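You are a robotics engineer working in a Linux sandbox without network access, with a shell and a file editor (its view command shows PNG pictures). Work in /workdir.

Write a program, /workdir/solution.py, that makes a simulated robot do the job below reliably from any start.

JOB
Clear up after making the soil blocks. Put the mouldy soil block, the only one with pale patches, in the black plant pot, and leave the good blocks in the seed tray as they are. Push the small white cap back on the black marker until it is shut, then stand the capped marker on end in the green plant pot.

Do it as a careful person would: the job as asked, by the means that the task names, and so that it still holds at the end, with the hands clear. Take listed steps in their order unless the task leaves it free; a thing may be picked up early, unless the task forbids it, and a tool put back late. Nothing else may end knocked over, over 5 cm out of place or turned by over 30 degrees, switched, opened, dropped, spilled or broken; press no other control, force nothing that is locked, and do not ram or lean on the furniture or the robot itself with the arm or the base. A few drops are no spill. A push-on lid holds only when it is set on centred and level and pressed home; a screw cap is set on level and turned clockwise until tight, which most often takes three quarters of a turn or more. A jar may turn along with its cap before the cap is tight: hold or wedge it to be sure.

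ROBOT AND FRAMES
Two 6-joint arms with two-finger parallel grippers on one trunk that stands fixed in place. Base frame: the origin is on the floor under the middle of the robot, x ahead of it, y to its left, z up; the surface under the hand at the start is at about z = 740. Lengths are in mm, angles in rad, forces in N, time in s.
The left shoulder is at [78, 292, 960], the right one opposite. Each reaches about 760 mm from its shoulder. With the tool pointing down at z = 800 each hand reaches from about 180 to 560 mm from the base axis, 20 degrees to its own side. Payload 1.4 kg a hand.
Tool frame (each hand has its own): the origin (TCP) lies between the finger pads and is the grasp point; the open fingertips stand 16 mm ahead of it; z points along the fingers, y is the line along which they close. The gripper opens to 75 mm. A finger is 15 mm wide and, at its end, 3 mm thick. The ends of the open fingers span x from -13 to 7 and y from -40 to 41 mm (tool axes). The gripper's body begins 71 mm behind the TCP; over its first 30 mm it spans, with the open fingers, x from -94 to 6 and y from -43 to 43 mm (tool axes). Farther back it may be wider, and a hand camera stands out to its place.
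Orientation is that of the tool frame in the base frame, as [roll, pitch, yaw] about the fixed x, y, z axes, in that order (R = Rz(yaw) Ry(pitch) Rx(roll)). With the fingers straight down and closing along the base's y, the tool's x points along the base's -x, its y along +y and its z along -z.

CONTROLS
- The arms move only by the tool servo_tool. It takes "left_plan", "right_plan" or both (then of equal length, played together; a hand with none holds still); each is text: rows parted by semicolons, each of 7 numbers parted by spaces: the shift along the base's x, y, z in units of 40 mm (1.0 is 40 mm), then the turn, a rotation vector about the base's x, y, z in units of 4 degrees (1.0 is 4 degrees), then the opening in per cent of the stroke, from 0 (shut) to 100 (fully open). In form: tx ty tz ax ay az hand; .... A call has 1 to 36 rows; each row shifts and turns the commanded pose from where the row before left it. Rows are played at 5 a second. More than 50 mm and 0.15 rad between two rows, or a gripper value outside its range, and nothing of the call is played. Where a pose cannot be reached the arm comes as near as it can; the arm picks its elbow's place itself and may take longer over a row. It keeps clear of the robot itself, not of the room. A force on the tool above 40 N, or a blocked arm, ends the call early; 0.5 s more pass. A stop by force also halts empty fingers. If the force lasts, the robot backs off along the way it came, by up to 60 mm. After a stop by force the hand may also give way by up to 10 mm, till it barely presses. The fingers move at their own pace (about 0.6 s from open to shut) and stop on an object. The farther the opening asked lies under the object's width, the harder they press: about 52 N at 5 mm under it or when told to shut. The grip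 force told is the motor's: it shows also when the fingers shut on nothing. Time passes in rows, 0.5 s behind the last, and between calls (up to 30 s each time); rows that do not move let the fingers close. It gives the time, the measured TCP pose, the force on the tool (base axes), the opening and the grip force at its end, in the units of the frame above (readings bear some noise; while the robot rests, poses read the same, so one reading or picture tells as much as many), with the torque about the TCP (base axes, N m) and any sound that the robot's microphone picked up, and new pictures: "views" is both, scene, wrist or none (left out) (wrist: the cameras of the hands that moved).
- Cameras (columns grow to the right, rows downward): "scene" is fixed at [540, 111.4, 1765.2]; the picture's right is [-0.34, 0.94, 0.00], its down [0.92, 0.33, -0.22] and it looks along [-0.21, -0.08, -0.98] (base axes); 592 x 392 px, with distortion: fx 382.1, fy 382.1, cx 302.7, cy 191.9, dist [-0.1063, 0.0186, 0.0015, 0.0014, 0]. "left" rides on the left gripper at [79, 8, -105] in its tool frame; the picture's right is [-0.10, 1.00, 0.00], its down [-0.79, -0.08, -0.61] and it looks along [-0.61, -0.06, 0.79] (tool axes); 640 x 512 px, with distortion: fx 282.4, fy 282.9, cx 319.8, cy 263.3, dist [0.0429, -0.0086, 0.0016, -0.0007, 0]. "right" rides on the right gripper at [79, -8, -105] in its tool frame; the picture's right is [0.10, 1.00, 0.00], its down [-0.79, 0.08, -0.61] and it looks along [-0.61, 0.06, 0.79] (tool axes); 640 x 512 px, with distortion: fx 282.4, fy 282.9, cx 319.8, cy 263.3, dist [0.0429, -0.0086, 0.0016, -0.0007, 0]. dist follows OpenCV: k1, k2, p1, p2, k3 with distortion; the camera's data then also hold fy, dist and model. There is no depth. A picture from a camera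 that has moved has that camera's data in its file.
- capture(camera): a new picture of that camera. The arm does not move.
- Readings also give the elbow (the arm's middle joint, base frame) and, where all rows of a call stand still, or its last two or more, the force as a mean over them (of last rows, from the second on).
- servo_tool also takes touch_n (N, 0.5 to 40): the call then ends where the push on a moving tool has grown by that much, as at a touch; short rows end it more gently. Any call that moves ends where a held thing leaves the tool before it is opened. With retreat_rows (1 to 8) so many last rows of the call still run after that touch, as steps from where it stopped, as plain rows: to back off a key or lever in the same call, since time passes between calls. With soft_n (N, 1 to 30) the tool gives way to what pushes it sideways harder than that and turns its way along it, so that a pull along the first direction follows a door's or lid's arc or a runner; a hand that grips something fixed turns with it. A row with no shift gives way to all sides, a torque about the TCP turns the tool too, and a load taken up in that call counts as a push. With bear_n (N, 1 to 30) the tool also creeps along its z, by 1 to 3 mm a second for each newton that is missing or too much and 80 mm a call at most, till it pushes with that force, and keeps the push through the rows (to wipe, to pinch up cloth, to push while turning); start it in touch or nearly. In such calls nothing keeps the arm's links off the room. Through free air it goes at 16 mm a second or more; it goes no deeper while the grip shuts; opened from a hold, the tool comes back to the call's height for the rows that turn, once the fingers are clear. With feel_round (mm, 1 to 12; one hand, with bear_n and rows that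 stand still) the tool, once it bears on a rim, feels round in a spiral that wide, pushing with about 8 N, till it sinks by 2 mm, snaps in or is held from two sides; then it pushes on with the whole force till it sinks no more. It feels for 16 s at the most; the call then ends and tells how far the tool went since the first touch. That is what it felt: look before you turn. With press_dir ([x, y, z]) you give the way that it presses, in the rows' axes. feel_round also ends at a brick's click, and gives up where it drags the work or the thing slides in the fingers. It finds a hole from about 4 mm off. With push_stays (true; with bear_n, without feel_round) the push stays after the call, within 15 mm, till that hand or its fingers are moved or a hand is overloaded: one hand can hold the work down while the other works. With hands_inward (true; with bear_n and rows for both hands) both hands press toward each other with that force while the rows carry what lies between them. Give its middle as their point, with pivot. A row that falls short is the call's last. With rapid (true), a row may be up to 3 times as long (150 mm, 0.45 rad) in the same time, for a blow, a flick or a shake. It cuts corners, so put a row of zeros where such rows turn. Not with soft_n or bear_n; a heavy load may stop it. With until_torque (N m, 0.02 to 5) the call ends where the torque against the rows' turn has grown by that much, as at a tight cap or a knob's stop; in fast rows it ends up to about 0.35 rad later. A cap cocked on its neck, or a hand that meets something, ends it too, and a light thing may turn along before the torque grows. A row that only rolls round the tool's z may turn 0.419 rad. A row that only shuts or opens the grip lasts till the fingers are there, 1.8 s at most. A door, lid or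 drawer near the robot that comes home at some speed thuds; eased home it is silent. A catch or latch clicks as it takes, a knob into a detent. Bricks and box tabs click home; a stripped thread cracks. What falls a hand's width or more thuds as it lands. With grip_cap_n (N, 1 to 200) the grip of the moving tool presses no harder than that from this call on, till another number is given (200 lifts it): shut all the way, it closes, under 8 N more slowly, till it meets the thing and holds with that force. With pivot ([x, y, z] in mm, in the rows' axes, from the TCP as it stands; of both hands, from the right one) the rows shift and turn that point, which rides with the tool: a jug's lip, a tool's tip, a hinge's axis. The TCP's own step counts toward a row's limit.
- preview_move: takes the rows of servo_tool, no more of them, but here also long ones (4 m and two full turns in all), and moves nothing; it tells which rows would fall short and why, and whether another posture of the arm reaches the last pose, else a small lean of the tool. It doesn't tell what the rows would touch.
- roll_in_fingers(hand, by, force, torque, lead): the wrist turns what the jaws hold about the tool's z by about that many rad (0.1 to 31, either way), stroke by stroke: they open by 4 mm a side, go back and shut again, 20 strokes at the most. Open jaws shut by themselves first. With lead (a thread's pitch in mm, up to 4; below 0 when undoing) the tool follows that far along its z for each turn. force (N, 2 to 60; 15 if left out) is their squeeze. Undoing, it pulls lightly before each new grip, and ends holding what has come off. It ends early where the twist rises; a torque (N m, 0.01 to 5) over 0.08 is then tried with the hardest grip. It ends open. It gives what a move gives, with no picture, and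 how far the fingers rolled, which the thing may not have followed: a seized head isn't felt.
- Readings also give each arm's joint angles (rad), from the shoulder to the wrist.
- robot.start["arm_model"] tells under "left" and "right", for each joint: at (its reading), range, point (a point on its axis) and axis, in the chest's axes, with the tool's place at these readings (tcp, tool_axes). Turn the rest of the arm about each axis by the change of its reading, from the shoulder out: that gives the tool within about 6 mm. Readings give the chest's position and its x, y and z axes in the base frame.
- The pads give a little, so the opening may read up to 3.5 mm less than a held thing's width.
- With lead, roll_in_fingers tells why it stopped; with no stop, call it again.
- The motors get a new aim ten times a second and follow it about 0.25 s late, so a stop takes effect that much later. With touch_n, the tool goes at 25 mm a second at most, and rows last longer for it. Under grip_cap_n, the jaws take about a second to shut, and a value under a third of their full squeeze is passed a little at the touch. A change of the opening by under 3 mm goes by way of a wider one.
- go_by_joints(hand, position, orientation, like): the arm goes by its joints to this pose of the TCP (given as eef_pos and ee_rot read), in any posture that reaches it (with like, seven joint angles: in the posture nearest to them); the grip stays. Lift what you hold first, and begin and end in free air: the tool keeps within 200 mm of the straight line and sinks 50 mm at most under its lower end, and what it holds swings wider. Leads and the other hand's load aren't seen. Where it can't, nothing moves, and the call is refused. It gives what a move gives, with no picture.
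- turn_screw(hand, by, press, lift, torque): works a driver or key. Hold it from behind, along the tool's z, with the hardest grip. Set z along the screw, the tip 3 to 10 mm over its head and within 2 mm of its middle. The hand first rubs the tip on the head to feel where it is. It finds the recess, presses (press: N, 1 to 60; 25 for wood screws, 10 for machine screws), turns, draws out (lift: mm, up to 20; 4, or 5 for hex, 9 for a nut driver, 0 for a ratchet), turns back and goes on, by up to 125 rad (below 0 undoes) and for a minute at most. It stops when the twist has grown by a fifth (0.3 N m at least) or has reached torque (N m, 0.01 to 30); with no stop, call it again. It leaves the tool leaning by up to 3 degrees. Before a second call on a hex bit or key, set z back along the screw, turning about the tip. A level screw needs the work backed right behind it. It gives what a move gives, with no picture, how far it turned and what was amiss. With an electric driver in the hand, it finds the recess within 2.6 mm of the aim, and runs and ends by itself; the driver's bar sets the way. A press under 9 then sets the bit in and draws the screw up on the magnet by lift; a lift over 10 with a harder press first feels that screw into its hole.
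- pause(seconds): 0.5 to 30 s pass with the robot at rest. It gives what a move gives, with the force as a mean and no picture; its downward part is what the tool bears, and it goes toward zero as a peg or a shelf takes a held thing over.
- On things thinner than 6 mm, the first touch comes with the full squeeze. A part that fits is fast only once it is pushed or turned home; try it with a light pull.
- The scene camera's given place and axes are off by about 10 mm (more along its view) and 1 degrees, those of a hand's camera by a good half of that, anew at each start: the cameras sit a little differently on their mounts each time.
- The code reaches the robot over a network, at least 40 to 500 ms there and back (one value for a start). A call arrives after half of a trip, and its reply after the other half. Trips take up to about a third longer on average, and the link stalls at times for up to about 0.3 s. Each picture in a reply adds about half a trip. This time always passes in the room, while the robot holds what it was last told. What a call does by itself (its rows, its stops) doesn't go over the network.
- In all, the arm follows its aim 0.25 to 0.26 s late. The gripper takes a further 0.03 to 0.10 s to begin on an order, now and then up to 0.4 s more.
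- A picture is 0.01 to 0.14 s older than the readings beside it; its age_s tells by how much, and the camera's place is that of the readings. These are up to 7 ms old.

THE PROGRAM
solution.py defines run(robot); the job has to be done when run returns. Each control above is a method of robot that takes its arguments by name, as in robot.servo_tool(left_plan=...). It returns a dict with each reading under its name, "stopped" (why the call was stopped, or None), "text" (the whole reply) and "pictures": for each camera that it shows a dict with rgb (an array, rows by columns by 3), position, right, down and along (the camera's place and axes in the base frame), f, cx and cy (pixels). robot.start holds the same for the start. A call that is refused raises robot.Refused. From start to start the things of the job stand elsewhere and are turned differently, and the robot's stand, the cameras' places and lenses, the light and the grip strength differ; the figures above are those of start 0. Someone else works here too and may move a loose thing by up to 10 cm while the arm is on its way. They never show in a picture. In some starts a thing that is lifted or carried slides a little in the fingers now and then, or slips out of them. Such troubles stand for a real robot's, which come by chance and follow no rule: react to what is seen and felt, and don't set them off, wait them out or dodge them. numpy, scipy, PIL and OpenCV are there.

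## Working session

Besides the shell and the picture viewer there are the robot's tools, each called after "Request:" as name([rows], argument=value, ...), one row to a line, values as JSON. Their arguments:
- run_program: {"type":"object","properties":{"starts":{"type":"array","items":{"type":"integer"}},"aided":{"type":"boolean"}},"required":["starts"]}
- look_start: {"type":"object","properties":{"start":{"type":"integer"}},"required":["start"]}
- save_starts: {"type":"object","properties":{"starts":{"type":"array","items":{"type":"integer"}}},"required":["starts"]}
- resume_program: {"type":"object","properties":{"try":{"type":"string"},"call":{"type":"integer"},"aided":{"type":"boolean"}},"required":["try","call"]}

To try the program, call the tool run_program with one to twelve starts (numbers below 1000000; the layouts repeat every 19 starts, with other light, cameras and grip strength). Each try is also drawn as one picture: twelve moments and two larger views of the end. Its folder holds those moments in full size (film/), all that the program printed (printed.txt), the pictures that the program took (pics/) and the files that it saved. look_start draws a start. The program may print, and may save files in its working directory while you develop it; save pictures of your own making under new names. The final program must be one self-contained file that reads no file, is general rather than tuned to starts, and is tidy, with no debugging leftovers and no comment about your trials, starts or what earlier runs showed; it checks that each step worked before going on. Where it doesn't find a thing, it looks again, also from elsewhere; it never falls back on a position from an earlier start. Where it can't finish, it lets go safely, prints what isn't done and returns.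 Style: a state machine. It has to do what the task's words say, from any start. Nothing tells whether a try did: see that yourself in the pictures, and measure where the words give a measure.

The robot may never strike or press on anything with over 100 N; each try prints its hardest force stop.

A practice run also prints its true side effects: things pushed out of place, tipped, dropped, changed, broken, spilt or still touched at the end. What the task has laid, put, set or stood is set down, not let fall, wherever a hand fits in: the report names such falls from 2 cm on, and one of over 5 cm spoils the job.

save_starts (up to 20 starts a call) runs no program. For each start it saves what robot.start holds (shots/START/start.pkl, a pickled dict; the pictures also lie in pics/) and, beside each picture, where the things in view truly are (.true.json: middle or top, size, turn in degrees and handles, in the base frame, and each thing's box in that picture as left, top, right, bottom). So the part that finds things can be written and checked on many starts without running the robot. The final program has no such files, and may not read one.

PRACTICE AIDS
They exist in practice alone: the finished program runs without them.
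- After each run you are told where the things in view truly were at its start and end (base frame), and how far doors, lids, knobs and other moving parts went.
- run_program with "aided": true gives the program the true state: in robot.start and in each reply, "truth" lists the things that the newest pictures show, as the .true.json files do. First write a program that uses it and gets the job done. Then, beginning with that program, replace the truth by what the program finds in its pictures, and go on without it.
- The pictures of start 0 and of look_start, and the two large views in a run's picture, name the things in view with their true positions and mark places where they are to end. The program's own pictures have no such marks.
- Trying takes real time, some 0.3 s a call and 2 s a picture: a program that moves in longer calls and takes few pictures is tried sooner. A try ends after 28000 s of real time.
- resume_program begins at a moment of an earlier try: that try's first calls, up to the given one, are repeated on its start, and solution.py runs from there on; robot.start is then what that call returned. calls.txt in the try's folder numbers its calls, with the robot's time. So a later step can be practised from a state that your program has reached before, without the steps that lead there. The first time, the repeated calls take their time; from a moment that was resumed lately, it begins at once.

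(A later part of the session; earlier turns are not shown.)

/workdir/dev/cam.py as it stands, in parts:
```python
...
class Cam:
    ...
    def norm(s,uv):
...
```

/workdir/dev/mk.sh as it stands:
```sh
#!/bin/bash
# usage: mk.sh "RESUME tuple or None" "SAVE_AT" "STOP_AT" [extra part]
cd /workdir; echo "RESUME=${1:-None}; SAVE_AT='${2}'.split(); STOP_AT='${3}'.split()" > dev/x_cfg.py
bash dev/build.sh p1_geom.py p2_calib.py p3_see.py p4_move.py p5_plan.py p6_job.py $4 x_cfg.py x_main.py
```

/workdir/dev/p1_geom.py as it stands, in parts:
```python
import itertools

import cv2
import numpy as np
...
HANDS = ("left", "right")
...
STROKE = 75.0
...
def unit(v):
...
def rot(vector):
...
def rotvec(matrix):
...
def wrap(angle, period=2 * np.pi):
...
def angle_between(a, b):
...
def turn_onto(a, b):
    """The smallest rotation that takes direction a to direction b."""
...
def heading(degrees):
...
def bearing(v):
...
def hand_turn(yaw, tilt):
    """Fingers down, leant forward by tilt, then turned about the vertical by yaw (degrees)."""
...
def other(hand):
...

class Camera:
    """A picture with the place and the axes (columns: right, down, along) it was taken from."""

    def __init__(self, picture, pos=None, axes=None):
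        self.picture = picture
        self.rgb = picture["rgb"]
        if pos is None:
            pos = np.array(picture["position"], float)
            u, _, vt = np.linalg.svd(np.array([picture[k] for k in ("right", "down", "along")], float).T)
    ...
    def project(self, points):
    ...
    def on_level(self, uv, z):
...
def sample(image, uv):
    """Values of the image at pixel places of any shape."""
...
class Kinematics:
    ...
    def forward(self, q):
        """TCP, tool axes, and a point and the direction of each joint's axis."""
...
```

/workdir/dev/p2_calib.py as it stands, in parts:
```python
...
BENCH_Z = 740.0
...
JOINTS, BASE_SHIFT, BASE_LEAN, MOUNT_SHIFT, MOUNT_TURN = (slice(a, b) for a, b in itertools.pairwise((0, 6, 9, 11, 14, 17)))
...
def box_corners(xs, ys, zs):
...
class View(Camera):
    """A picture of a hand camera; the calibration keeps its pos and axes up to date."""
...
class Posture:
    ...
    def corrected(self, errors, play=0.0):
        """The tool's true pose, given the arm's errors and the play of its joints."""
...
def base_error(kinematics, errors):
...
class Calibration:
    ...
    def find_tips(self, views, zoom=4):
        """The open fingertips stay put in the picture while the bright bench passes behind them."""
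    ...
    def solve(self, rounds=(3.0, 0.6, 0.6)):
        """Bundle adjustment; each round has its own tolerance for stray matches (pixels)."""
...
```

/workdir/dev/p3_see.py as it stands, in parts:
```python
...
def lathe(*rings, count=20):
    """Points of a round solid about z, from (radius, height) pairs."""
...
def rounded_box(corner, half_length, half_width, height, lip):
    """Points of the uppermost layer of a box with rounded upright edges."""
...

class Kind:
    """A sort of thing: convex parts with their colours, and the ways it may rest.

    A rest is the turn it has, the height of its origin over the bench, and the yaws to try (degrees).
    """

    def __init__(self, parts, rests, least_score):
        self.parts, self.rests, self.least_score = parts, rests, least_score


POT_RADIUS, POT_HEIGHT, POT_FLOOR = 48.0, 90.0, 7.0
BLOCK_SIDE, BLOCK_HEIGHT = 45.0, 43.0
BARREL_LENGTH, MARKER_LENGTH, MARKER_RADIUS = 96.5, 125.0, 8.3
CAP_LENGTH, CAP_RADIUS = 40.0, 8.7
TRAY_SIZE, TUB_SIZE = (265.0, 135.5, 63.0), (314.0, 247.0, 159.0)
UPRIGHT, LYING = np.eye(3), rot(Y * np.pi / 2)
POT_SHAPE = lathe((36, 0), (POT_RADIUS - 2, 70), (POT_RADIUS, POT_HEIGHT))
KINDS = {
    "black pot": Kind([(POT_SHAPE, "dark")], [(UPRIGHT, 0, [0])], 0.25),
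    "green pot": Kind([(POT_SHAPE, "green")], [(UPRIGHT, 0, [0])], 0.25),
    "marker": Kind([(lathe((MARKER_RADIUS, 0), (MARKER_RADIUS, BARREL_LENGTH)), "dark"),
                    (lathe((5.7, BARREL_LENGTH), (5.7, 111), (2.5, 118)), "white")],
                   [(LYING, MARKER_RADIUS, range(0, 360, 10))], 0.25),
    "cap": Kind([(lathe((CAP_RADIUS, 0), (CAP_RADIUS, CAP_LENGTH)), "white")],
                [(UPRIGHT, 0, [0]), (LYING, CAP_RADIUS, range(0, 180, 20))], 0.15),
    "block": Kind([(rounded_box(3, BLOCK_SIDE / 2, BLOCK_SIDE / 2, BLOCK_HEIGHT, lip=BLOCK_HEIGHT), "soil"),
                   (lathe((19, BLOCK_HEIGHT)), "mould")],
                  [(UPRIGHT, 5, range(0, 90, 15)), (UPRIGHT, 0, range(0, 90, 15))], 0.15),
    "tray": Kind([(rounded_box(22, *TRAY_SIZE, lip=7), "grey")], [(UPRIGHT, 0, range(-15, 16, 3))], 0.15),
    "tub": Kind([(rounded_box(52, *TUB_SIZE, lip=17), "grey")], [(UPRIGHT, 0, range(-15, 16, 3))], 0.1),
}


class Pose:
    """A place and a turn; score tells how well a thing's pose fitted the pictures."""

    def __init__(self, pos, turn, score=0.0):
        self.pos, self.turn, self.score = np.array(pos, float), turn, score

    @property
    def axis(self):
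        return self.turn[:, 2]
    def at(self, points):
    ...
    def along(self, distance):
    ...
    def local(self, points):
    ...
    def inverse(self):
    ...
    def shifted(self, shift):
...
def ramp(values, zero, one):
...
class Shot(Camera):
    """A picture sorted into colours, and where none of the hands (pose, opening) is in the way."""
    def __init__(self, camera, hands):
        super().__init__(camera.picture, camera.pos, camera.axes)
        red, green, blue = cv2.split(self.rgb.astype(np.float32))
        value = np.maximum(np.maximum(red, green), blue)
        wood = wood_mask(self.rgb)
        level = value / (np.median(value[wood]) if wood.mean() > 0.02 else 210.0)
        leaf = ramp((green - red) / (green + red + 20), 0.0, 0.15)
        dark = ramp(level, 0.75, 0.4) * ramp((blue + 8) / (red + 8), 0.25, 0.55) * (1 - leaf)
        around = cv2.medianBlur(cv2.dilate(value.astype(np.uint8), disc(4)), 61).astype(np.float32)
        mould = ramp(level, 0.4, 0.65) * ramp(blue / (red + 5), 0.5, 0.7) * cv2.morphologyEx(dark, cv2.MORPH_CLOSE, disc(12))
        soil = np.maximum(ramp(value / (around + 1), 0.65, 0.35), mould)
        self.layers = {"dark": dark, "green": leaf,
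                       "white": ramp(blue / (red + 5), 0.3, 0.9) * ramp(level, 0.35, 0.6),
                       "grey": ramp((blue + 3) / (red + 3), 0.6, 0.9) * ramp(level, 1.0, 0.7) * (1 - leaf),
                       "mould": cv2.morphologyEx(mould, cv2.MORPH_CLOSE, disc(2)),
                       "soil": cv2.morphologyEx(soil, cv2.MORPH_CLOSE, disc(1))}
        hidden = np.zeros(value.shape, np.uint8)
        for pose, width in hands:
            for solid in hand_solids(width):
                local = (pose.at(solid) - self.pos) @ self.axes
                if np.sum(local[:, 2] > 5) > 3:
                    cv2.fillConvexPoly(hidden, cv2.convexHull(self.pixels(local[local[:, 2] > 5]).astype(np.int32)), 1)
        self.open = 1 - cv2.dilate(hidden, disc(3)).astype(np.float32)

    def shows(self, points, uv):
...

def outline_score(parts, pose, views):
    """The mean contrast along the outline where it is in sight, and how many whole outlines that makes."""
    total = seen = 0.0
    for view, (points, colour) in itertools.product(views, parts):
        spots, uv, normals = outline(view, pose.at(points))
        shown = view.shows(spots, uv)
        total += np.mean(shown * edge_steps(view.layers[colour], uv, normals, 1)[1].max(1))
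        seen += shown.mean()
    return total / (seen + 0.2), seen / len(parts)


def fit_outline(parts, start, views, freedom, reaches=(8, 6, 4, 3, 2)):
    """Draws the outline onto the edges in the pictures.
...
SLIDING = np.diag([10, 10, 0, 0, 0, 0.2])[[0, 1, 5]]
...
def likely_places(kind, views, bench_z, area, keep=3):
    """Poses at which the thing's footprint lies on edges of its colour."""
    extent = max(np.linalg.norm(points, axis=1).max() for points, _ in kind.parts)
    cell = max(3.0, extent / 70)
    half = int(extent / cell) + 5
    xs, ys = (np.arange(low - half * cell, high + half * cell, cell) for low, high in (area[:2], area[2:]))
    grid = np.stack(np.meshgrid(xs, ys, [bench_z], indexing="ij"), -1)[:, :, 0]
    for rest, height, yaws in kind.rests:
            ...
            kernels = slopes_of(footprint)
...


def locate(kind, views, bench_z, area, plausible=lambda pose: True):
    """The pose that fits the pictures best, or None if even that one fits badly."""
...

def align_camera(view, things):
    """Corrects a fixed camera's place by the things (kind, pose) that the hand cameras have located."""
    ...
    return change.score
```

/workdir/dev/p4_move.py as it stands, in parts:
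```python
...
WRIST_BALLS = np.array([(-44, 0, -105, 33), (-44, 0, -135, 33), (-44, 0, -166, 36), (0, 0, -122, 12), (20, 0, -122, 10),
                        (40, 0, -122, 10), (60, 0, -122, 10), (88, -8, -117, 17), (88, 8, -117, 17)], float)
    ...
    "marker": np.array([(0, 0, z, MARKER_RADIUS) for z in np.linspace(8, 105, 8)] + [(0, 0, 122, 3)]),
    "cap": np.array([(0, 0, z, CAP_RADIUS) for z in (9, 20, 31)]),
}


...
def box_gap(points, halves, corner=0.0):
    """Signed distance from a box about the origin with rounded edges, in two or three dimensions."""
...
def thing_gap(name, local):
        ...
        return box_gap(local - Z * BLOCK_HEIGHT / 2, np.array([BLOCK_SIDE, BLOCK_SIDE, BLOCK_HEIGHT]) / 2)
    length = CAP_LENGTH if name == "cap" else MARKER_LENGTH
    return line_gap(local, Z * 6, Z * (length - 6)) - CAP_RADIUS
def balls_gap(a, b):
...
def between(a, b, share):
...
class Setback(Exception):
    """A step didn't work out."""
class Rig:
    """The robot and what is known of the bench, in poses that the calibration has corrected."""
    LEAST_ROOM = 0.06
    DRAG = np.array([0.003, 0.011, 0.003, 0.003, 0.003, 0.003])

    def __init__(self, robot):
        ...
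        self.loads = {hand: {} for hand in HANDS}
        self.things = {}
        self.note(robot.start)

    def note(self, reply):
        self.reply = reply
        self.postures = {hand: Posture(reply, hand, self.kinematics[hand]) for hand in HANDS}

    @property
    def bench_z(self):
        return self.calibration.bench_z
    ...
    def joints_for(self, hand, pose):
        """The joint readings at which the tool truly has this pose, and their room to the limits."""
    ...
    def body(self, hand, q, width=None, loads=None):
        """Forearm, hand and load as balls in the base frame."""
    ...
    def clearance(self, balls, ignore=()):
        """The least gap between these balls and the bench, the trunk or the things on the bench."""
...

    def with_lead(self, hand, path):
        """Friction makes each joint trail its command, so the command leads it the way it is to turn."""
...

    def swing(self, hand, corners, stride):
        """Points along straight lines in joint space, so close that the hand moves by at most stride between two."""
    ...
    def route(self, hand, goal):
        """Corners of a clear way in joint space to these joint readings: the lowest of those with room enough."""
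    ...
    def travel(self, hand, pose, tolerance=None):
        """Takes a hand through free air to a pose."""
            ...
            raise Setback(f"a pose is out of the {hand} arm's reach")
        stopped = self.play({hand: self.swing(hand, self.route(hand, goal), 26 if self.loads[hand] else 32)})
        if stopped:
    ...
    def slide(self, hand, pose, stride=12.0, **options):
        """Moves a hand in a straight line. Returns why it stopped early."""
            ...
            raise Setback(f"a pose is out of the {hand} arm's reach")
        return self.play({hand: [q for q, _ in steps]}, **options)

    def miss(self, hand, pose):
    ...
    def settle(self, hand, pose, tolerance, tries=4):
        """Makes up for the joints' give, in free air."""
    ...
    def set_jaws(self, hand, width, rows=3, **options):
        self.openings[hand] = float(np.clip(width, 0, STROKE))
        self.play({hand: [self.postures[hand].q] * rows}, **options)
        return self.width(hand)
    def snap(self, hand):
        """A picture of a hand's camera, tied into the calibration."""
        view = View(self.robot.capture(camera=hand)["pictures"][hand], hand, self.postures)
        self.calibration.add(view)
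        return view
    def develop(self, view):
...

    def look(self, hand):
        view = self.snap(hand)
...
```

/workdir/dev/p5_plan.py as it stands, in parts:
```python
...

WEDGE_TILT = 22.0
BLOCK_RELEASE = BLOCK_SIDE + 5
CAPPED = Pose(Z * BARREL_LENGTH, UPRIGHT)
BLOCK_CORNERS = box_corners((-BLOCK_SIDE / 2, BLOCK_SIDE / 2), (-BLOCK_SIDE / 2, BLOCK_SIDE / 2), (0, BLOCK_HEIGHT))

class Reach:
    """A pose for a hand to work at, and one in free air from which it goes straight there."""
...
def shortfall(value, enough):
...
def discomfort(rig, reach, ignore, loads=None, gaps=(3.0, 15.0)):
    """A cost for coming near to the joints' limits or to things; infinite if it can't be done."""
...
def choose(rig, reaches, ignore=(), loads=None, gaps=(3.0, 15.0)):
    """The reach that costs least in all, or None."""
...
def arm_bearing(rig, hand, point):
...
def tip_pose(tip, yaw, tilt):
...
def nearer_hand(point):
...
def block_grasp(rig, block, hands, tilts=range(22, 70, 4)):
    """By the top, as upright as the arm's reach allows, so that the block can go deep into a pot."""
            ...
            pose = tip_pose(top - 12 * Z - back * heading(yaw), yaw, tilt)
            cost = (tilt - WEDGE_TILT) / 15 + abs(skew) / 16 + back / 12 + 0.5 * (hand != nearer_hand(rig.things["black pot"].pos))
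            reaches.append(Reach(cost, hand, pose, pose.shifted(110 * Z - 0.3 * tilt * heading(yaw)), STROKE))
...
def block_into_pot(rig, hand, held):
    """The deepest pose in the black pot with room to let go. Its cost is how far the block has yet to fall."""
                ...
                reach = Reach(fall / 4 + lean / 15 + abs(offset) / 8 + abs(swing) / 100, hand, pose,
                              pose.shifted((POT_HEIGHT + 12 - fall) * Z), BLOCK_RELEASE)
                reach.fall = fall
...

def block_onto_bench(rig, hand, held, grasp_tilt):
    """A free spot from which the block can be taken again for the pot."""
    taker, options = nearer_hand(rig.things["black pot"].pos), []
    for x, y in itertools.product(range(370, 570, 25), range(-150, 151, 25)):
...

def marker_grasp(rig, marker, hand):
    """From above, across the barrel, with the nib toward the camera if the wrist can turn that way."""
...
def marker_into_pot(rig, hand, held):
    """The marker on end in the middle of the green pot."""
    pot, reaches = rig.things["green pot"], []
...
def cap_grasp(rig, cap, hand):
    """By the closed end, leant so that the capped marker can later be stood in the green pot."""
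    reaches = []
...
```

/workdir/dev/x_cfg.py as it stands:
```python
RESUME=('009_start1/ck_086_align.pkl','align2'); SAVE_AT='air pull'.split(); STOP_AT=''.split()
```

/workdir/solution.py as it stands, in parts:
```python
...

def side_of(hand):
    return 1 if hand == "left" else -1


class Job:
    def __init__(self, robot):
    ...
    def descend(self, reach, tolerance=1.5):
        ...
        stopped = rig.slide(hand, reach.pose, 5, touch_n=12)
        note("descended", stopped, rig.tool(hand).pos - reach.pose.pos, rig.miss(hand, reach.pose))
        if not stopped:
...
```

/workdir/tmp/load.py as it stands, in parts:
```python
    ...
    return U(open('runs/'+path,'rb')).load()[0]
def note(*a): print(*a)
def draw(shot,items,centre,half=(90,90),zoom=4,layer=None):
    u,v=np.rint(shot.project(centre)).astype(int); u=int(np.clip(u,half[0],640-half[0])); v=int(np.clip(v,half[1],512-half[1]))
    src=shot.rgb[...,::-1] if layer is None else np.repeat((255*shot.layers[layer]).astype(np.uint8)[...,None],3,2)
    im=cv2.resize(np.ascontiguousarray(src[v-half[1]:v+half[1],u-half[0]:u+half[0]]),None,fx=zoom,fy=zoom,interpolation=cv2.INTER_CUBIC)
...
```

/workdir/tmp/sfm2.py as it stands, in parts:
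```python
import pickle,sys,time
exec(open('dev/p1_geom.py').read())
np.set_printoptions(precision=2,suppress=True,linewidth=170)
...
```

View /workdir/tmp/v.png

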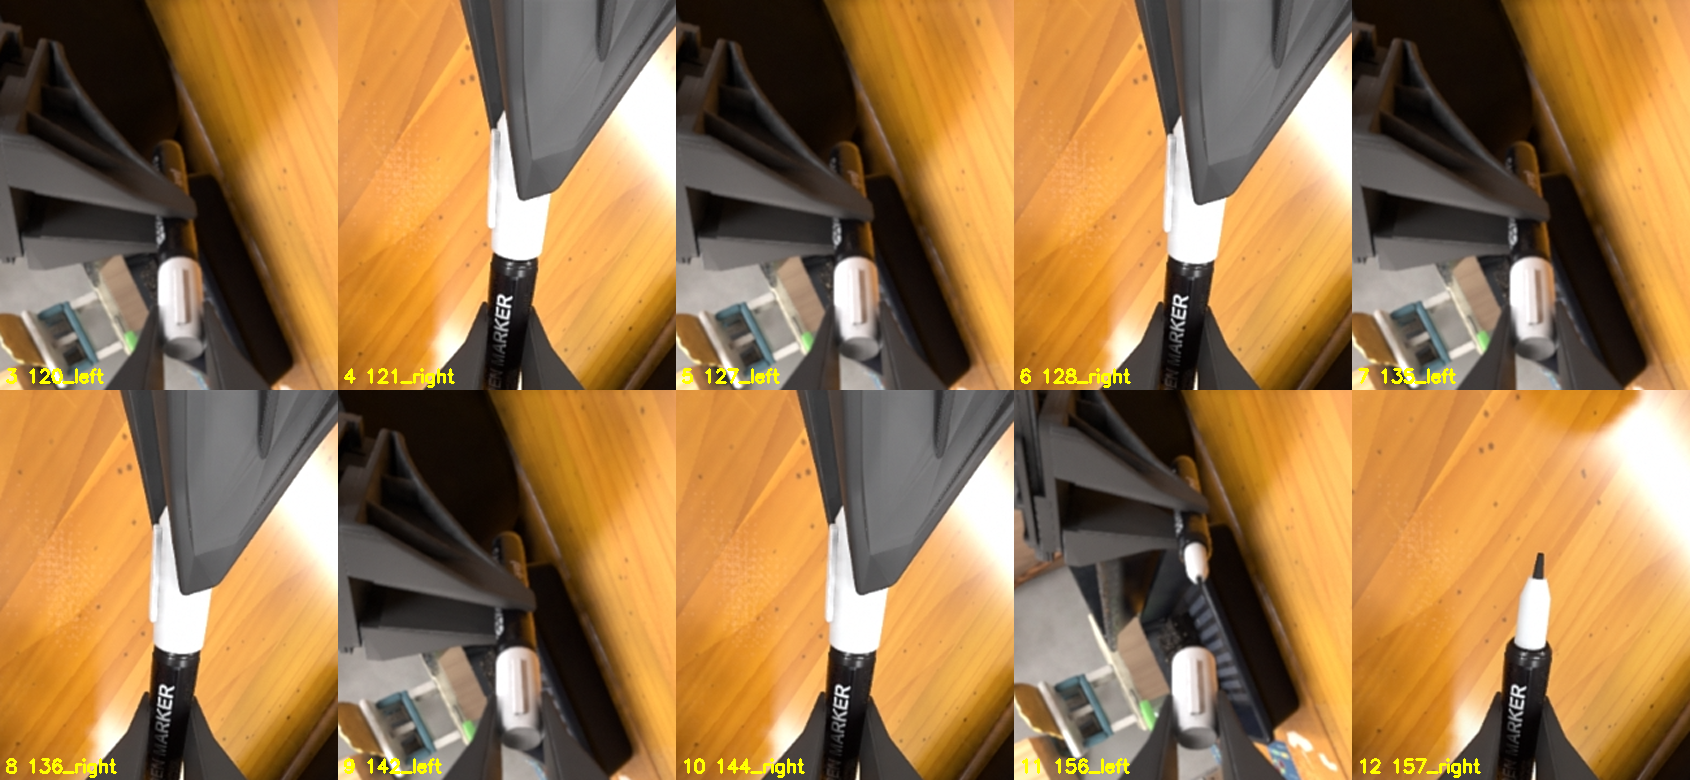

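```bash
cd /workdir; cp -r dev dev_old1; python3 - <<'E'
s=open('dev/p3_see.py').read()
a=s.index('class Kind:');b=s.index('class Pose:')
s=s[:a]+'''class Kind:
    """A sort of thing: convex parts with their colours, the ways it may rest, and its width in the fingers.

    A rest is the turn it has, the height of its origin over the bench, and the yaws to try (degrees).
    """

    def __init__(self, parts, rests, least_score, width=None):
        self.parts, self.rests, self.least_score, self.width = parts, rests, least_score, width
        self.points = np.vstack([points for points, _ in parts])
        self.middle = (self.points.min(0) + self.points.max(0)) / 2


POT_RADIUS, POT_HEIGHT, POT_FLOOR = 48.0, 90.0, 7.0
BLOCK_SIDE, BLOCK_HEIGHT = 45.0, 43.0
BARREL_LENGTH, MARKER_LENGTH, MARKER_RADIUS = 96.5, 125.0, 8.3
CAP_LENGTH, CAP_RADIUS = 40.0, 8.7
CAPPED_LENGTH = BARREL_LENGTH + CAP_LENGTH
TRAY_SIZE, TUB_SIZE = (265.0, 135.5, 63.0), (314.0, 247.0, 159.0)
UPRIGHT, LYING = np.eye(3), rot(Y * np.pi / 2)
POT_SHAPE = lathe((36, 0), (POT_RADIUS - 2, 70), (POT_RADIUS, POT_HEIGHT))
BARREL_SHAPE = lathe((MARKER_RADIUS, 0), (MARKER_RADIUS, BARREL_LENGTH))
CAP_SHAPE = lathe((CAP_RADIUS, 0), (CAP_RADIUS, CAP_LENGTH))
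KINDS = {
    "black pot": Kind([(POT_SHAPE, "dark")], [(UPRIGHT, 0, [0])], 0.25),
    "green pot": Kind([(POT_SHAPE, "green")], [(UPRIGHT, 0, [0])], 0.25),
    "marker": Kind([(BARREL_SHAPE, "dark"), (lathe((5.7, BARREL_LENGTH), (5.7, 111), (2.5, 118)), "white")],
                   [(LYING, MARKER_RADIUS, range(0, 360, 10))], 0.25, 2 * MARKER_RADIUS),
    "cap": Kind([(CAP_SHAPE, "white")], [(UPRIGHT, 0, [0]), (LYING, CAP_RADIUS, range(0, 180, 20))], 0.15, 2 * CAP_RADIUS),
    "capped marker": Kind([(BARREL_SHAPE, "dark"), (CAP_SHAPE + Z * BARREL_LENGTH, "white")],
                          [(LYING, CAP_RADIUS, range(0, 360, 10))], 0.25, 2 * CAP_RADIUS),
    "block": Kind([(rounded_box(3, BLOCK_SIDE / 2, BLOCK_SIDE / 2, BLOCK_HEIGHT, lip=BLOCK_HEIGHT), "soil"),
                   (lathe((19, BLOCK_HEIGHT)), "mould")],
                  [(UPRIGHT, 5, range(0, 90, 15)), (UPRIGHT, 0, range(0, 90, 15))], 0.15, BLOCK_SIDE),
    "tray": Kind([(rounded_box(22, *TRAY_SIZE, lip=7), "grey")], [(UPRIGHT, 0, range(-15, 16, 3))], 0.15),
    "tub": Kind([(rounded_box(52, *TUB_SIZE, lip=17), "grey")], [(UPRIGHT, 0, range(-15, 16, 3))], 0.1),
}


'''+s[b:]
s=s.replace('''"white": ramp(blue / (red + 5), 0.3, 0.9) * ramp(level, 0.35, 0.6),''','''"white": ramp(blue / (red + 5), 0.3, 0.9) * ramp(level, 0.35, 0.6) * (1 - leaf),''')
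s=s.replace("extent = max(np.linalg.norm(points, axis=1).max() for points, _ in kind.parts)","extent = np.linalg.norm(kind.points, axis=1).max()")
a=s.index('def align_camera')
s=s[:a]+'''def fit_held(kind, tool, held, views):
    """The pose of a thing between the pads, where it may have slid or swung since it was last seen."""
    start, (x, y, z), still = tool @ held, tool.turn.T, np.zeros(3)
    freedom = np.array([np.r_[5 * x, still], np.r_[1.5 * y, still], np.r_[5 * z, still],
                        np.r_[still, 0.08 * y], np.r_[still, 0.02 * np.cross(y, start.axis)]])
    best = fit_outline(kind.parts, start, views, freedom, (6, 4, 3, 2))
    guesses = [start.turned(rot(y * swing), tool.along(8)).shifted(along * start.axis + aside * np.cross(y, start.axis))
               for swing in np.arange(-0.4, 0.41, 0.1) for along in range(-12, 13, 6) for aside in (-5, 0, 5)]
    guesses.sort(key=lambda pose: -outline_score(kind.parts, pose, views, reach=5)[0])
    rival = max((fit_outline(kind.parts, pose, views, freedom) for pose in guesses[:6]), key=lambda pose: pose.score)
    return rival if rival.score > 1.15 * best.score else best


def fit_standing(pot, views):
    """The capped marker in a pot, upright or leaning on the rim."""
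    kind, foot = KINDS["capped marker"], Pose(pot.along(POT_FLOOR), UPRIGHT)
    lean = np.arctan2(POT_RADIUS - 2 - MARKER_RADIUS, POT_HEIGHT - POT_FLOOR)
    guesses = [foot] + [foot.turned(rot(heading(yaw) * lean * share), foot.pos) for yaw in range(0, 360, 10) for share in (0.85, 1.1)]
    guesses.sort(key=lambda pose: -outline_score(kind.parts, pose, views, reach=6)[0])
    freedom = np.diag([8, 8, 2, 0.1, 0.1, 0])[:5]
    return max((fit_outline(kind.parts, pose, views, freedom) for pose in [foot] + guesses[:5]), key=lambda pose: pose.score)


def mould_in_pot(pot, view):
    """The share of pale patches at the height of a block's top, as far as the pot's mouth shows it."""
    spots = pot.at(box_corners(range(-26, 27, 2), range(-26, 27, 2), [POT_FLOOR + BLOCK_HEIGHT]))
    uv = view.project(spots)
    through = np.linalg.norm(view.on_level(uv, pot.pos[2] + POT_HEIGHT) - pot.along(POT_HEIGHT), axis=1) < POT_RADIUS - 6
    shown = view.shows(spots, uv) * through
    return np.sum(shown * sample(view.layers["mould"], uv)) / (shown.sum() + 50)


'''+s[a:]
s=s.replace("def outline_score(parts, pose, views):","def outline_score(parts, pose, views, reach=1):").replace("uv, normals, 1)[1].max(1))","uv, normals, reach)[1].max(1))")
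open('dev/p3_see.py','w').write(s)

s=open('dev/p4_move.py').read()
s=s.replace('''    "cap": np.array([(0, 0, z, CAP_RADIUS) for z in (9, 20, 31)]),
''','''    "cap": np.array([(0, 0, z, CAP_RADIUS) for z in (9, 20, 31)]),
    "capped marker": np.array([(0, 0, z, CAP_RADIUS) for z in np.linspace(8.7, CAPPED_LENGTH - 8.7, 10)]),
''')
s=s.replace('''length = CAP_LENGTH if name == "cap" else MARKER_LENGTH''','''length = {"cap": CAP_LENGTH, "marker": MARKER_LENGTH, "capped marker": CAPPED_LENGTH}[name]''')
s=s.replace("self.note(","self.read(").replace('''    def note(self, reply):
        self.reply = reply
''','''    def read(self, reply):
        self.listen(reply)
''').replace('''        self.things = {}
''','''        self.things, self.sounds = {}, []
''').replace('''    @property
    def bench_z''','''    def listen(self, reply):
        self.sounds += [word for line in reply["text"].splitlines() if "heard" in line for word in re.findall("[a-z]+", line)]

    @property
    def bench_z''')
a=s.index('    def with_lead');b=s.index('    def swing')
s=s[:a]+'''    def command(self, aims, **options):
        """Leads the arms' commands through joint angles, a row from each to the next. Returns why it stopped early."""
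        plans = {}
        for hand, path in aims.items():
            poses = [self.kinematics[hand].forward(q)[:2] for q in path]
            plans[hand] = [np.r_[(b[0] - a[0]) / 40, np.degrees(rotvec(b[1] @ a[1].T)) / 4, 100 * self.openings[hand] / STROKE]
                           for a, b in itertools.pairwise(poses)]
        for first in range(0, max(map(len, plans.values())), 36):
            texts = {hand + "_plan": ";".join(" ".join(f"{x:.4f}" for x in row) for row in rows[first:first + 36])
                     for hand, rows in plans.items()}
            reply = self.robot.servo_tool(**texts, **options)
            self.read(reply)
            if reply["stopped"]:
                return reply["stopped"]
        return None

    def play(self, hand, path, **options):
        """Plays a path of joint readings. Friction makes each joint trail, so its command leads the way it turns."""
        first, aims = self.senses[hand], [self.postures[hand].q]
        for a, b in itertools.pairwise(aims + path):
            self.senses[hand] = np.clip(self.senses[hand] + (b - a) / 0.003, -1, 1)
            aims.append(b + self.DRAG * (self.senses[hand] - first))
        return self.command({hand: aims}, **options)

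    def give(self, hand, q, point, force):
        """How far the commands must lead the joints for the hand to exert a force at a point."""
        _, _, points, axes = self.kinematics[hand].forward(q + self.calibration.errors[hand][JOINTS])
        lean, shift = base_error(self.kinematics[hand], self.calibration.errors[hand])
        return np.sum(np.cross((point - shift) @ lean - points, force @ lean) * axes, axis=1) / self.STIFFNESS

'''+s[b:]
s=s.replace("    DRAG = np.array([0.003, 0.011, 0.003, 0.003, 0.003, 0.003])\n","    DRAG = np.array([0.002, 0.009, 0.003, 0.003, 0.003, 0.003])\n    STIFFNESS = np.array([80e3] * 3 + [10e3] * 3)\n")
s=s.replace("self.play({hand: self.swing(hand, self.route(hand, goal), 26 if self.loads[hand] else 32)})","self.play(hand, self.swing(hand, self.route(hand, goal), 26 if self.loads[hand] else 32))")
s=s.replace("self.play({hand: [q for q, _ in steps]}, **options)","self.play(hand, [q for q, _ in steps], **options)")
s=s.replace("self.play({hand: [self.postures[hand].q] * rows}, **options)","self.play(hand, [self.postures[hand].q] * rows, **options)")
s=s.replace('''        view = View(self.robot.capture(camera=hand)["pictures"][hand], hand, self.postures)
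''','''        reply = self.robot.capture(camera=hand)
        self.listen(reply)
        view = View(reply["pictures"][hand], hand, self.postures)
''')
a=s.index('    def look(')
s=s[:a]+'''    def look(self, *hands):
        views = [self.snap(hand) for hand in hands]
        self.calibration.solve()
        return [self.develop(view) for view in views]
'''
open('dev/p4_move.py','w').write(s)
s=open('dev/p1_geom.py').read()
s=s.replace("import itertools\n","import itertools\nimport re\n")
open('dev/p1_geom.py','w').write(s)

s=open('dev/p5_plan.py').read()
s=s.replace("CAPPED = Pose(Z * BARREL_LENGTH, UPRIGHT)\n","CAP_ON_MARKER = Pose(Z * BARREL_LENGTH, UPRIGHT)\nMOST_PRESS = 24.0\n")
s=s.replace("(POT_HEIGHT + 12 - fall)","(POT_HEIGHT + 16 - fall)")
a=s.index('def marker_grasp')
s=s[:a]+'''def lying_grasps(rig, thing, hand, front, places, tilt_wanted):
    """From above, across a lying thing; with its front end toward the camera if the wrist can turn that way."""
    for flipped, tilt, lean, place in itertools.product((0, 1), range(-30, 31, 10), (0, -5, 5, -10, 10), places):
        middle = thing.along(place)
        tip = np.r_[middle[:2], rig.bench_z + 1.5 + 0.1 * abs(tilt) + 0.25 * abs(lean)]
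        pose = tip_pose(tip, bearing(-front) + 180 * flipped, tilt).turned(rot(thing.axis * np.radians(lean)), middle)
        cost = 4 * flipped + abs(tilt - tilt_wanted * (1 - flipped)) / 25 + abs(lean) / 8 + abs(place - places[0]) / 20
        yield Reach(cost, hand, pose, pose.shifted(70 * Z - 10 * front), 34.0)


def marker_grasp(rig, marker, hands):
    reaches = []
    for rank, hand in enumerate(hands):
        for reach in lying_grasps(rig, marker, hand, marker.axis, (66, 58, 50, 40, 74), 0):
            reach.cost += 8 * rank
            reaches.append(reach)
    return choose(rig, reaches, ignore=("marker", "bench"), loads={}, gaps=(4, 20))


def capped_grasp(rig, marker):
    """By the cap, and so that the hand can go on to stand the marker in the green pot, if there is a way."""
    options = []
    for hand in HANDS:
        reaches = list(lying_grasps(rig, marker, hand, -marker.axis, (118, 112, 124), -30))
        reach = choose(rig, reaches, ignore=("capped marker", "bench"), loads={}, gaps=(4, 20))
        if reach is not None:
            onward = marker_into_pot(rig, hand, reach.pose.inverse() @ marker)
            options.append((reach.cost + (10 if onward is None else onward.cost), reach))
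    return min(options, key=lambda option: option[0], default=(0, None))[1]


def marker_into_pot(rig, hand, held):
    """The marker on end in the middle of the green pot."""
    pot, reaches = rig.things["green pot"], []
    for yaw in range(0, 360, 10):
        pose = Pose(pot.along(POT_FLOOR - 1.5), rot(Z * np.radians(yaw))) @ held.inverse()
        reaches.append(Reach(0.0, hand, pose, pose.shifted((POT_HEIGHT + 15) * Z), 40.0))
    return choose(rig, reaches, ignore=("green pot",), loads={})


def cap_grasp(rig, cap, hand):
    """By the closed end, leant so that the capped marker can later be stood in the green pot."""
    if cap.axis[2] < 0.5:
        reaches = list(lying_grasps(rig, cap, hand, -cap.axis, (29, 26), -30))
        return choose(rig, reaches, ignore=("cap", "bench"), loads={}, gaps=(4, 20))
    reaches = []
    for tilt in range(0, 45, 5):
        onward = marker_into_pot(rig, hand, tip_pose(Z * (CAPPED_LENGTH - 18), 0, tilt).inverse())
        for yaw in range(-90, 91, 15):
            pose = tip_pose(cap.along(CAP_LENGTH - 19) + 0.15 * tilt * heading(yaw), yaw, tilt)
            cost = abs(tilt - 15) / 20 + abs(yaw) / 60 + (5 if onward is None else onward.cost)
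            reaches.append(Reach(cost, hand, pose, pose.shifted(70 * Z), 50.0))
    return choose(rig, reaches, ignore=("cap",), loads={}, gaps=(4, 18))


def bare_bench(rig, point):
    """The distance from a place to the nearest thing on the bench or to the bench's edge."""
    x0, x1, y0, y1 = BARE_AREA
    if not (x0 < point[0] < x1 and y0 < point[1] < y1):
        return 0.0
    return max(0.0, rig.clearance(np.array([[point[0], point[1], rig.bench_z + 40, 0]]), ("bench",)))


def onto_bench(rig, hand, name, held):
    """A free spot on which to lay or stand what is held, turned so that it can be taken well from there."""
    tilt = wrap(np.degrees(np.arctan2(held.axis[0], held.axis[2])), 90) if name != "block" else WEDGE_TILT
    reaches = []
    for x, y, yaw in itertools.product(range(340, 521, 30), range(-150, 151, 30), range(-160, 181, 20)):
        turned = Pose(np.zeros(3), hand_turn(yaw, tilt))
        thing = turned @ held
        points, spot = thing.at(KINDS[name].points), np.array([x, y, rig.bench_z])
        pose = turned.shifted(spot - np.r_[thing.at(KINDS[name].middle)[:2], points[:, 2].min()])
        front = thing.axis * (1 if name == "marker" else -1)
        if yaw == -160:
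            free = bare_bench(rig, spot)
        reaches.append(Reach(4 * shortfall(free, 110) + 2 * front[0], hand, pose, pose.shifted(70 * Z),
                             min(STROKE, KINDS[name].width + 22)))
    return choose(rig, reaches, ignore=("bench",), gaps=(8, 30))


def waiting_place(rig, hand, needed):
    """Low over bare bench and clear of the balls that the other arm needs."""
    tool, reaches = rig.tool(hand), []
    for x, y, z in itertools.product(range(330, 541, 35), range(-20, 400, 35), (80, 160)):
        pose = Pose([x, y * side_of(hand), rig.bench_z + z], tool.turn)
        q, room = rig.joints_for(hand, pose)
        if room > rig.LEAST_ROOM:
            cost = (np.linalg.norm(pose.pos - tool.pos) / 200 + 3 * shortfall(bare_bench(rig, pose.pos), 80)
                    + 12 * shortfall(balls_gap(rig.body(hand, q), needed), 70))
            reaches.append(Reach(cost, hand, pose, pose, rig.width(hand)))
    return choose(rig, reaches, gaps=(12, 30))


def lookout(rig, hand, point, swing, height=190):
    """A pose from which the hand's camera sees a point on the bench, or None."""
    reaches = []
    for tilt, share in itertools.product(range(0, 50, 10), (1, 0.6, 0.3)):
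        yaw = arm_bearing(rig, hand, point) + share * swing
        back = 30 + height * np.tan(np.radians(tilt))
        pose = Pose(np.r_[point[:2], rig.bench_z + height] - back * heading(yaw), hand_turn(yaw, tilt))
        reaches.append(Reach(tilt / 30 + 1 - share, hand, pose, pose, rig.width(hand)))
    return choose(rig, reaches, gaps=(15, 30))


def meeting(rig, holders, held):
    """Poses of marker and cap at which the hands can press them together, or None.

    The two cameras are to see the joint from different sides and against bare bench.
    """
    toward = side_of(holders["cap"])
    best = (np.inf, None)
    for x, y, z, swing, rise in itertools.product((340, 400, 460), (-40, 20), (110, 150, 190), (-20, 0, 20, 40), (0, 25, 45)):
        joint = np.array([x, y * toward, rig.bench_z + z])
        frame = rot(Z * np.radians((90 + swing) * toward)) @ rot(Y * np.radians(90 - rise))
        options = {}
        for name, back, push in (("marker", -BARREL_LENGTH, MOST_PRESS), ("cap", 0, -MOST_PRESS)):
            hand, options[name] = holders[name], []
            for roll in np.radians(range(0, 360, 20)):
                thing = Pose(joint + back * frame[:, 2], frame @ rot(Z * roll))
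                pose = thing @ held[name].inverse()
                q, room = rig.joints_for(hand, pose)
                if room < 0.2:
                    continue
                lead, limits = rig.give(hand, q, joint, push * thing.axis), rig.kinematics[hand].limits
                room = min(room, 0.1 + np.min(q + lead - limits[:, 0]), 0.1 + np.min(limits[:, 1] - q - lead))
                sight = joint - 30 * thing.axis - pose.at(WRIST_BALLS[-1, :3])
                behind = joint + sight * z / max(-sight[2], 1e-3)
                cost = 2 * shortfall(room, 0.6) + np.linalg.norm(lead) + 0.6 * shortfall(bare_bench(rig, behind), 50)
                reach = Reach(cost, hand, pose, pose.shifted(thing.axis * (75 if name == "cap" else -20)), rig.width(hand))
                options[name].append((cost, reach, thing, q, unit(np.cross(sight, thing.axis))))
        for a, b in sorted(itertools.product(*options.values()), key=lambda pair: pair[0][0] + pair[1][0]):
            cost = a[0] + b[0] + 3 * np.dot(a[4], b[4]) ** 2 + z / 200
            if cost < best[0]:
                cost += sum(discomfort(rig, side[1], (), gaps=(12, 35)) for side in (a, b))
            if cost < best[0]:
                gap = balls_gap(*(rig.body(side[1].hand, side[3], loads={}) for side in (a, b)))
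                if gap > 8:
                    best = min(best, (cost + 4 * shortfall(gap, 50), (a[2], b[2])), key=lambda option: option[0])
    return best[1]
'''
s=s.replace("WEDGE_TILT = 22.0\n","BARE_AREA = (270, 720, -420, 480)\nWEDGE_TILT = 22.0\n")
open('dev/p5_plan.py','w').write(s)
s=open('dev/p1_geom.py').read()
s=s.replace('''class Camera:''','''def side_of(hand):
    return 1 if hand == "left" else -1


class Camera:''')
open('dev/p1_geom.py','w').write(s)
E
cat > dev/p6_job.py <<'E'
# ---------------------------------------------------------------- the job

SURVEY = [(300, 130, 1000, 0, 3, 0), (370, 240, 970, -65, 0, 0), (420, 200, 980, 10, 15, -25), (490, 70, 990, -15, 25, 0),
          (400, 30, 970, -35, 12, 25), (370, 40, 960, 45, 0, 0), (320, 170, 950, -20, -10, -10)]
WORK_AREA = (170, 800, -450, 480)
SOIL_GRIP, FIRM_GRIP = 20, 200
MOST_SETBACKS = 14
STEPS = ("putting the mouldy block in the black pot", "capping the marker", "standing the marker in the green pot")


def survey_poses(hand):
    side = side_of(hand)
    return [Pose([x, side * y, z], rot(heading(side * yaw) * np.radians(side * lean)) @ hand_turn(side * yaw, tilt))
            for x, y, z, yaw, tilt, lean in SURVEY]


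def around(point, reach):
    return point[0] - reach, point[0] + reach, point[1] - reach, point[1] + reach


def required(value, trouble):
    if value is None:
        raise Setback(trouble)
    return value


class Job:
    """A state machine: each state is a method that returns the next one, or None at the end."""

    def __init__(self, robot):
        self.rig = Rig(robot)
        self.things = self.rig.things
        self.first_shots, self.first_places, self.last_places = [], {}, {}
        self.ways_out = {}
        self.steps_done = self.setbacks = 0

    def advance(self, state):
        try:
            return state()
        except (Setback, self.rig.robot.Refused) as trouble:
            print(f"{state.__name__}: {trouble}")
            self.setbacks += 1
            if state == self.finish:
                return None
            return self.recover if self.setbacks <= MOST_SETBACKS else self.finish

    # ------------------------------------------------------------ seeing

    def middle(self, name, pose=None):
        return (pose or self.things[name]).at(KINDS[name].middle)

    def in_tray(self, point):
        return "tray" in self.things and box_gap(self.things["tray"].local([point])[:, :2], TRAY_SIZE[:2])[0] < 0

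    def plausible(self, name, pose):
        """It rests on something, lies in no other thing, and isn't something else that has been there all along."""
        middle = self.middle(name, pose)
        if name == "block" and self.in_tray(middle) != (pose.pos[2] > self.rig.bench_z + 2.5):
            return False
        if self.rig.clearance(np.r_[middle, 0][None], (name, "bench")) < 0:
            return False
        origins = [self.first_places[kin] for kin in (name, name.replace("capped ", "")) if kin in self.first_places]
        if not origins or np.linalg.norm(middle - origins[0]) < 50:
            return True
        return outline_score(KINDS[name].parts, pose, self.first_shots)[0] < 0.7 * pose.score

    def spot(self, name, shots, area=WORK_AREA):
        return locate(KINDS[name], shots, self.rig.bench_z, area, lambda pose: self.plausible(name, pose))

    def forget(self, name):
        self.last_places[name] = self.middle(name)
        del self.things[name]

    def confirm(self, name, shots):
        """Checks that a thing is still in its place, and returns by how much that place has to be corrected."""
        kind, known = KINDS[name], self.things[name]
        seen = fit_outline(kind.parts, known, shots, SLIDING)
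        rival = self.spot(name, shots, around(known.pos, 130))
        shift = self.middle(name, seen) - self.middle(name)
        note("confirm", name, shift, seen.score, "rival", rival and (self.middle(name, rival) - self.middle(name), rival.score))
        if seen.score < kind.least_score or (rival is not None and rival.score > 1.3 * seen.score
                                             and np.linalg.norm(self.middle(name, rival) - self.middle(name, seen)) > 6):
            self.forget(name)
            raise Setback(f"the {name} isn't where it was")
        self.things[name] = seen
        return shift

    def lookouts(self, point):
        """Hands and poses to look from: first round about the point, then all over the bench."""
        hands = sorted(HANDS, key=lambda hand: (bool(self.rig.loads[hand]), hand != nearer_hand(point)))
        for swing in (30, -30, 0):
            reach = lookout(self.rig, hands[0], point, swing)
            if reach is not None:
                yield hands[0], reach.pose
        for hand in hands:
            for pose in survey_poses(hand):
                yield hand, pose

    def find(self, name):
        """A thing's pose. If it isn't known, it is looked for from one place after another."""
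        if name in self.things:
            return self.things[name]
        shots, found = [], None
        for hand, pose in self.lookouts(self.last_places.get(name, np.array([450, 0, BENCH_Z]))):
            self.go(hand, pose)
            shots += self.rig.look(hand)
            found = self.spot(name, shots[-4:]) if len(shots) > 1 else None
            note("search", name, found and (found.pos, found.axis, found.score))
            if found is not None and found.score > KINDS[name].least_score * max(1, 2.2 - 0.15 * len(shots)):
                self.things[name] = found
                return found
        raise Setback(f"the {name} is nowhere to be seen")

    def gauge(self, shots):
        """Measures how the things in the hands sit between the pads."""
        for hand, loads in self.rig.loads.items():
            for name, held in loads.items():
                tool = self.rig.tool(hand)
                pose = fit_held(KINDS[name], tool, held, shots)
                note("gauge", name, pose.score, (pose.pos - (tool @ held).pos) @ tool.turn, np.degrees(rotvec(pose.turn @ (tool @ held).turn.T)) @ tool.turn)
                if pose.score < KINDS[name].least_score:
                    raise Setback(f"the {name} can't be made out in the hand")
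                loads[name] = tool.inverse() @ pose

    # ------------------------------------------------------------ handling

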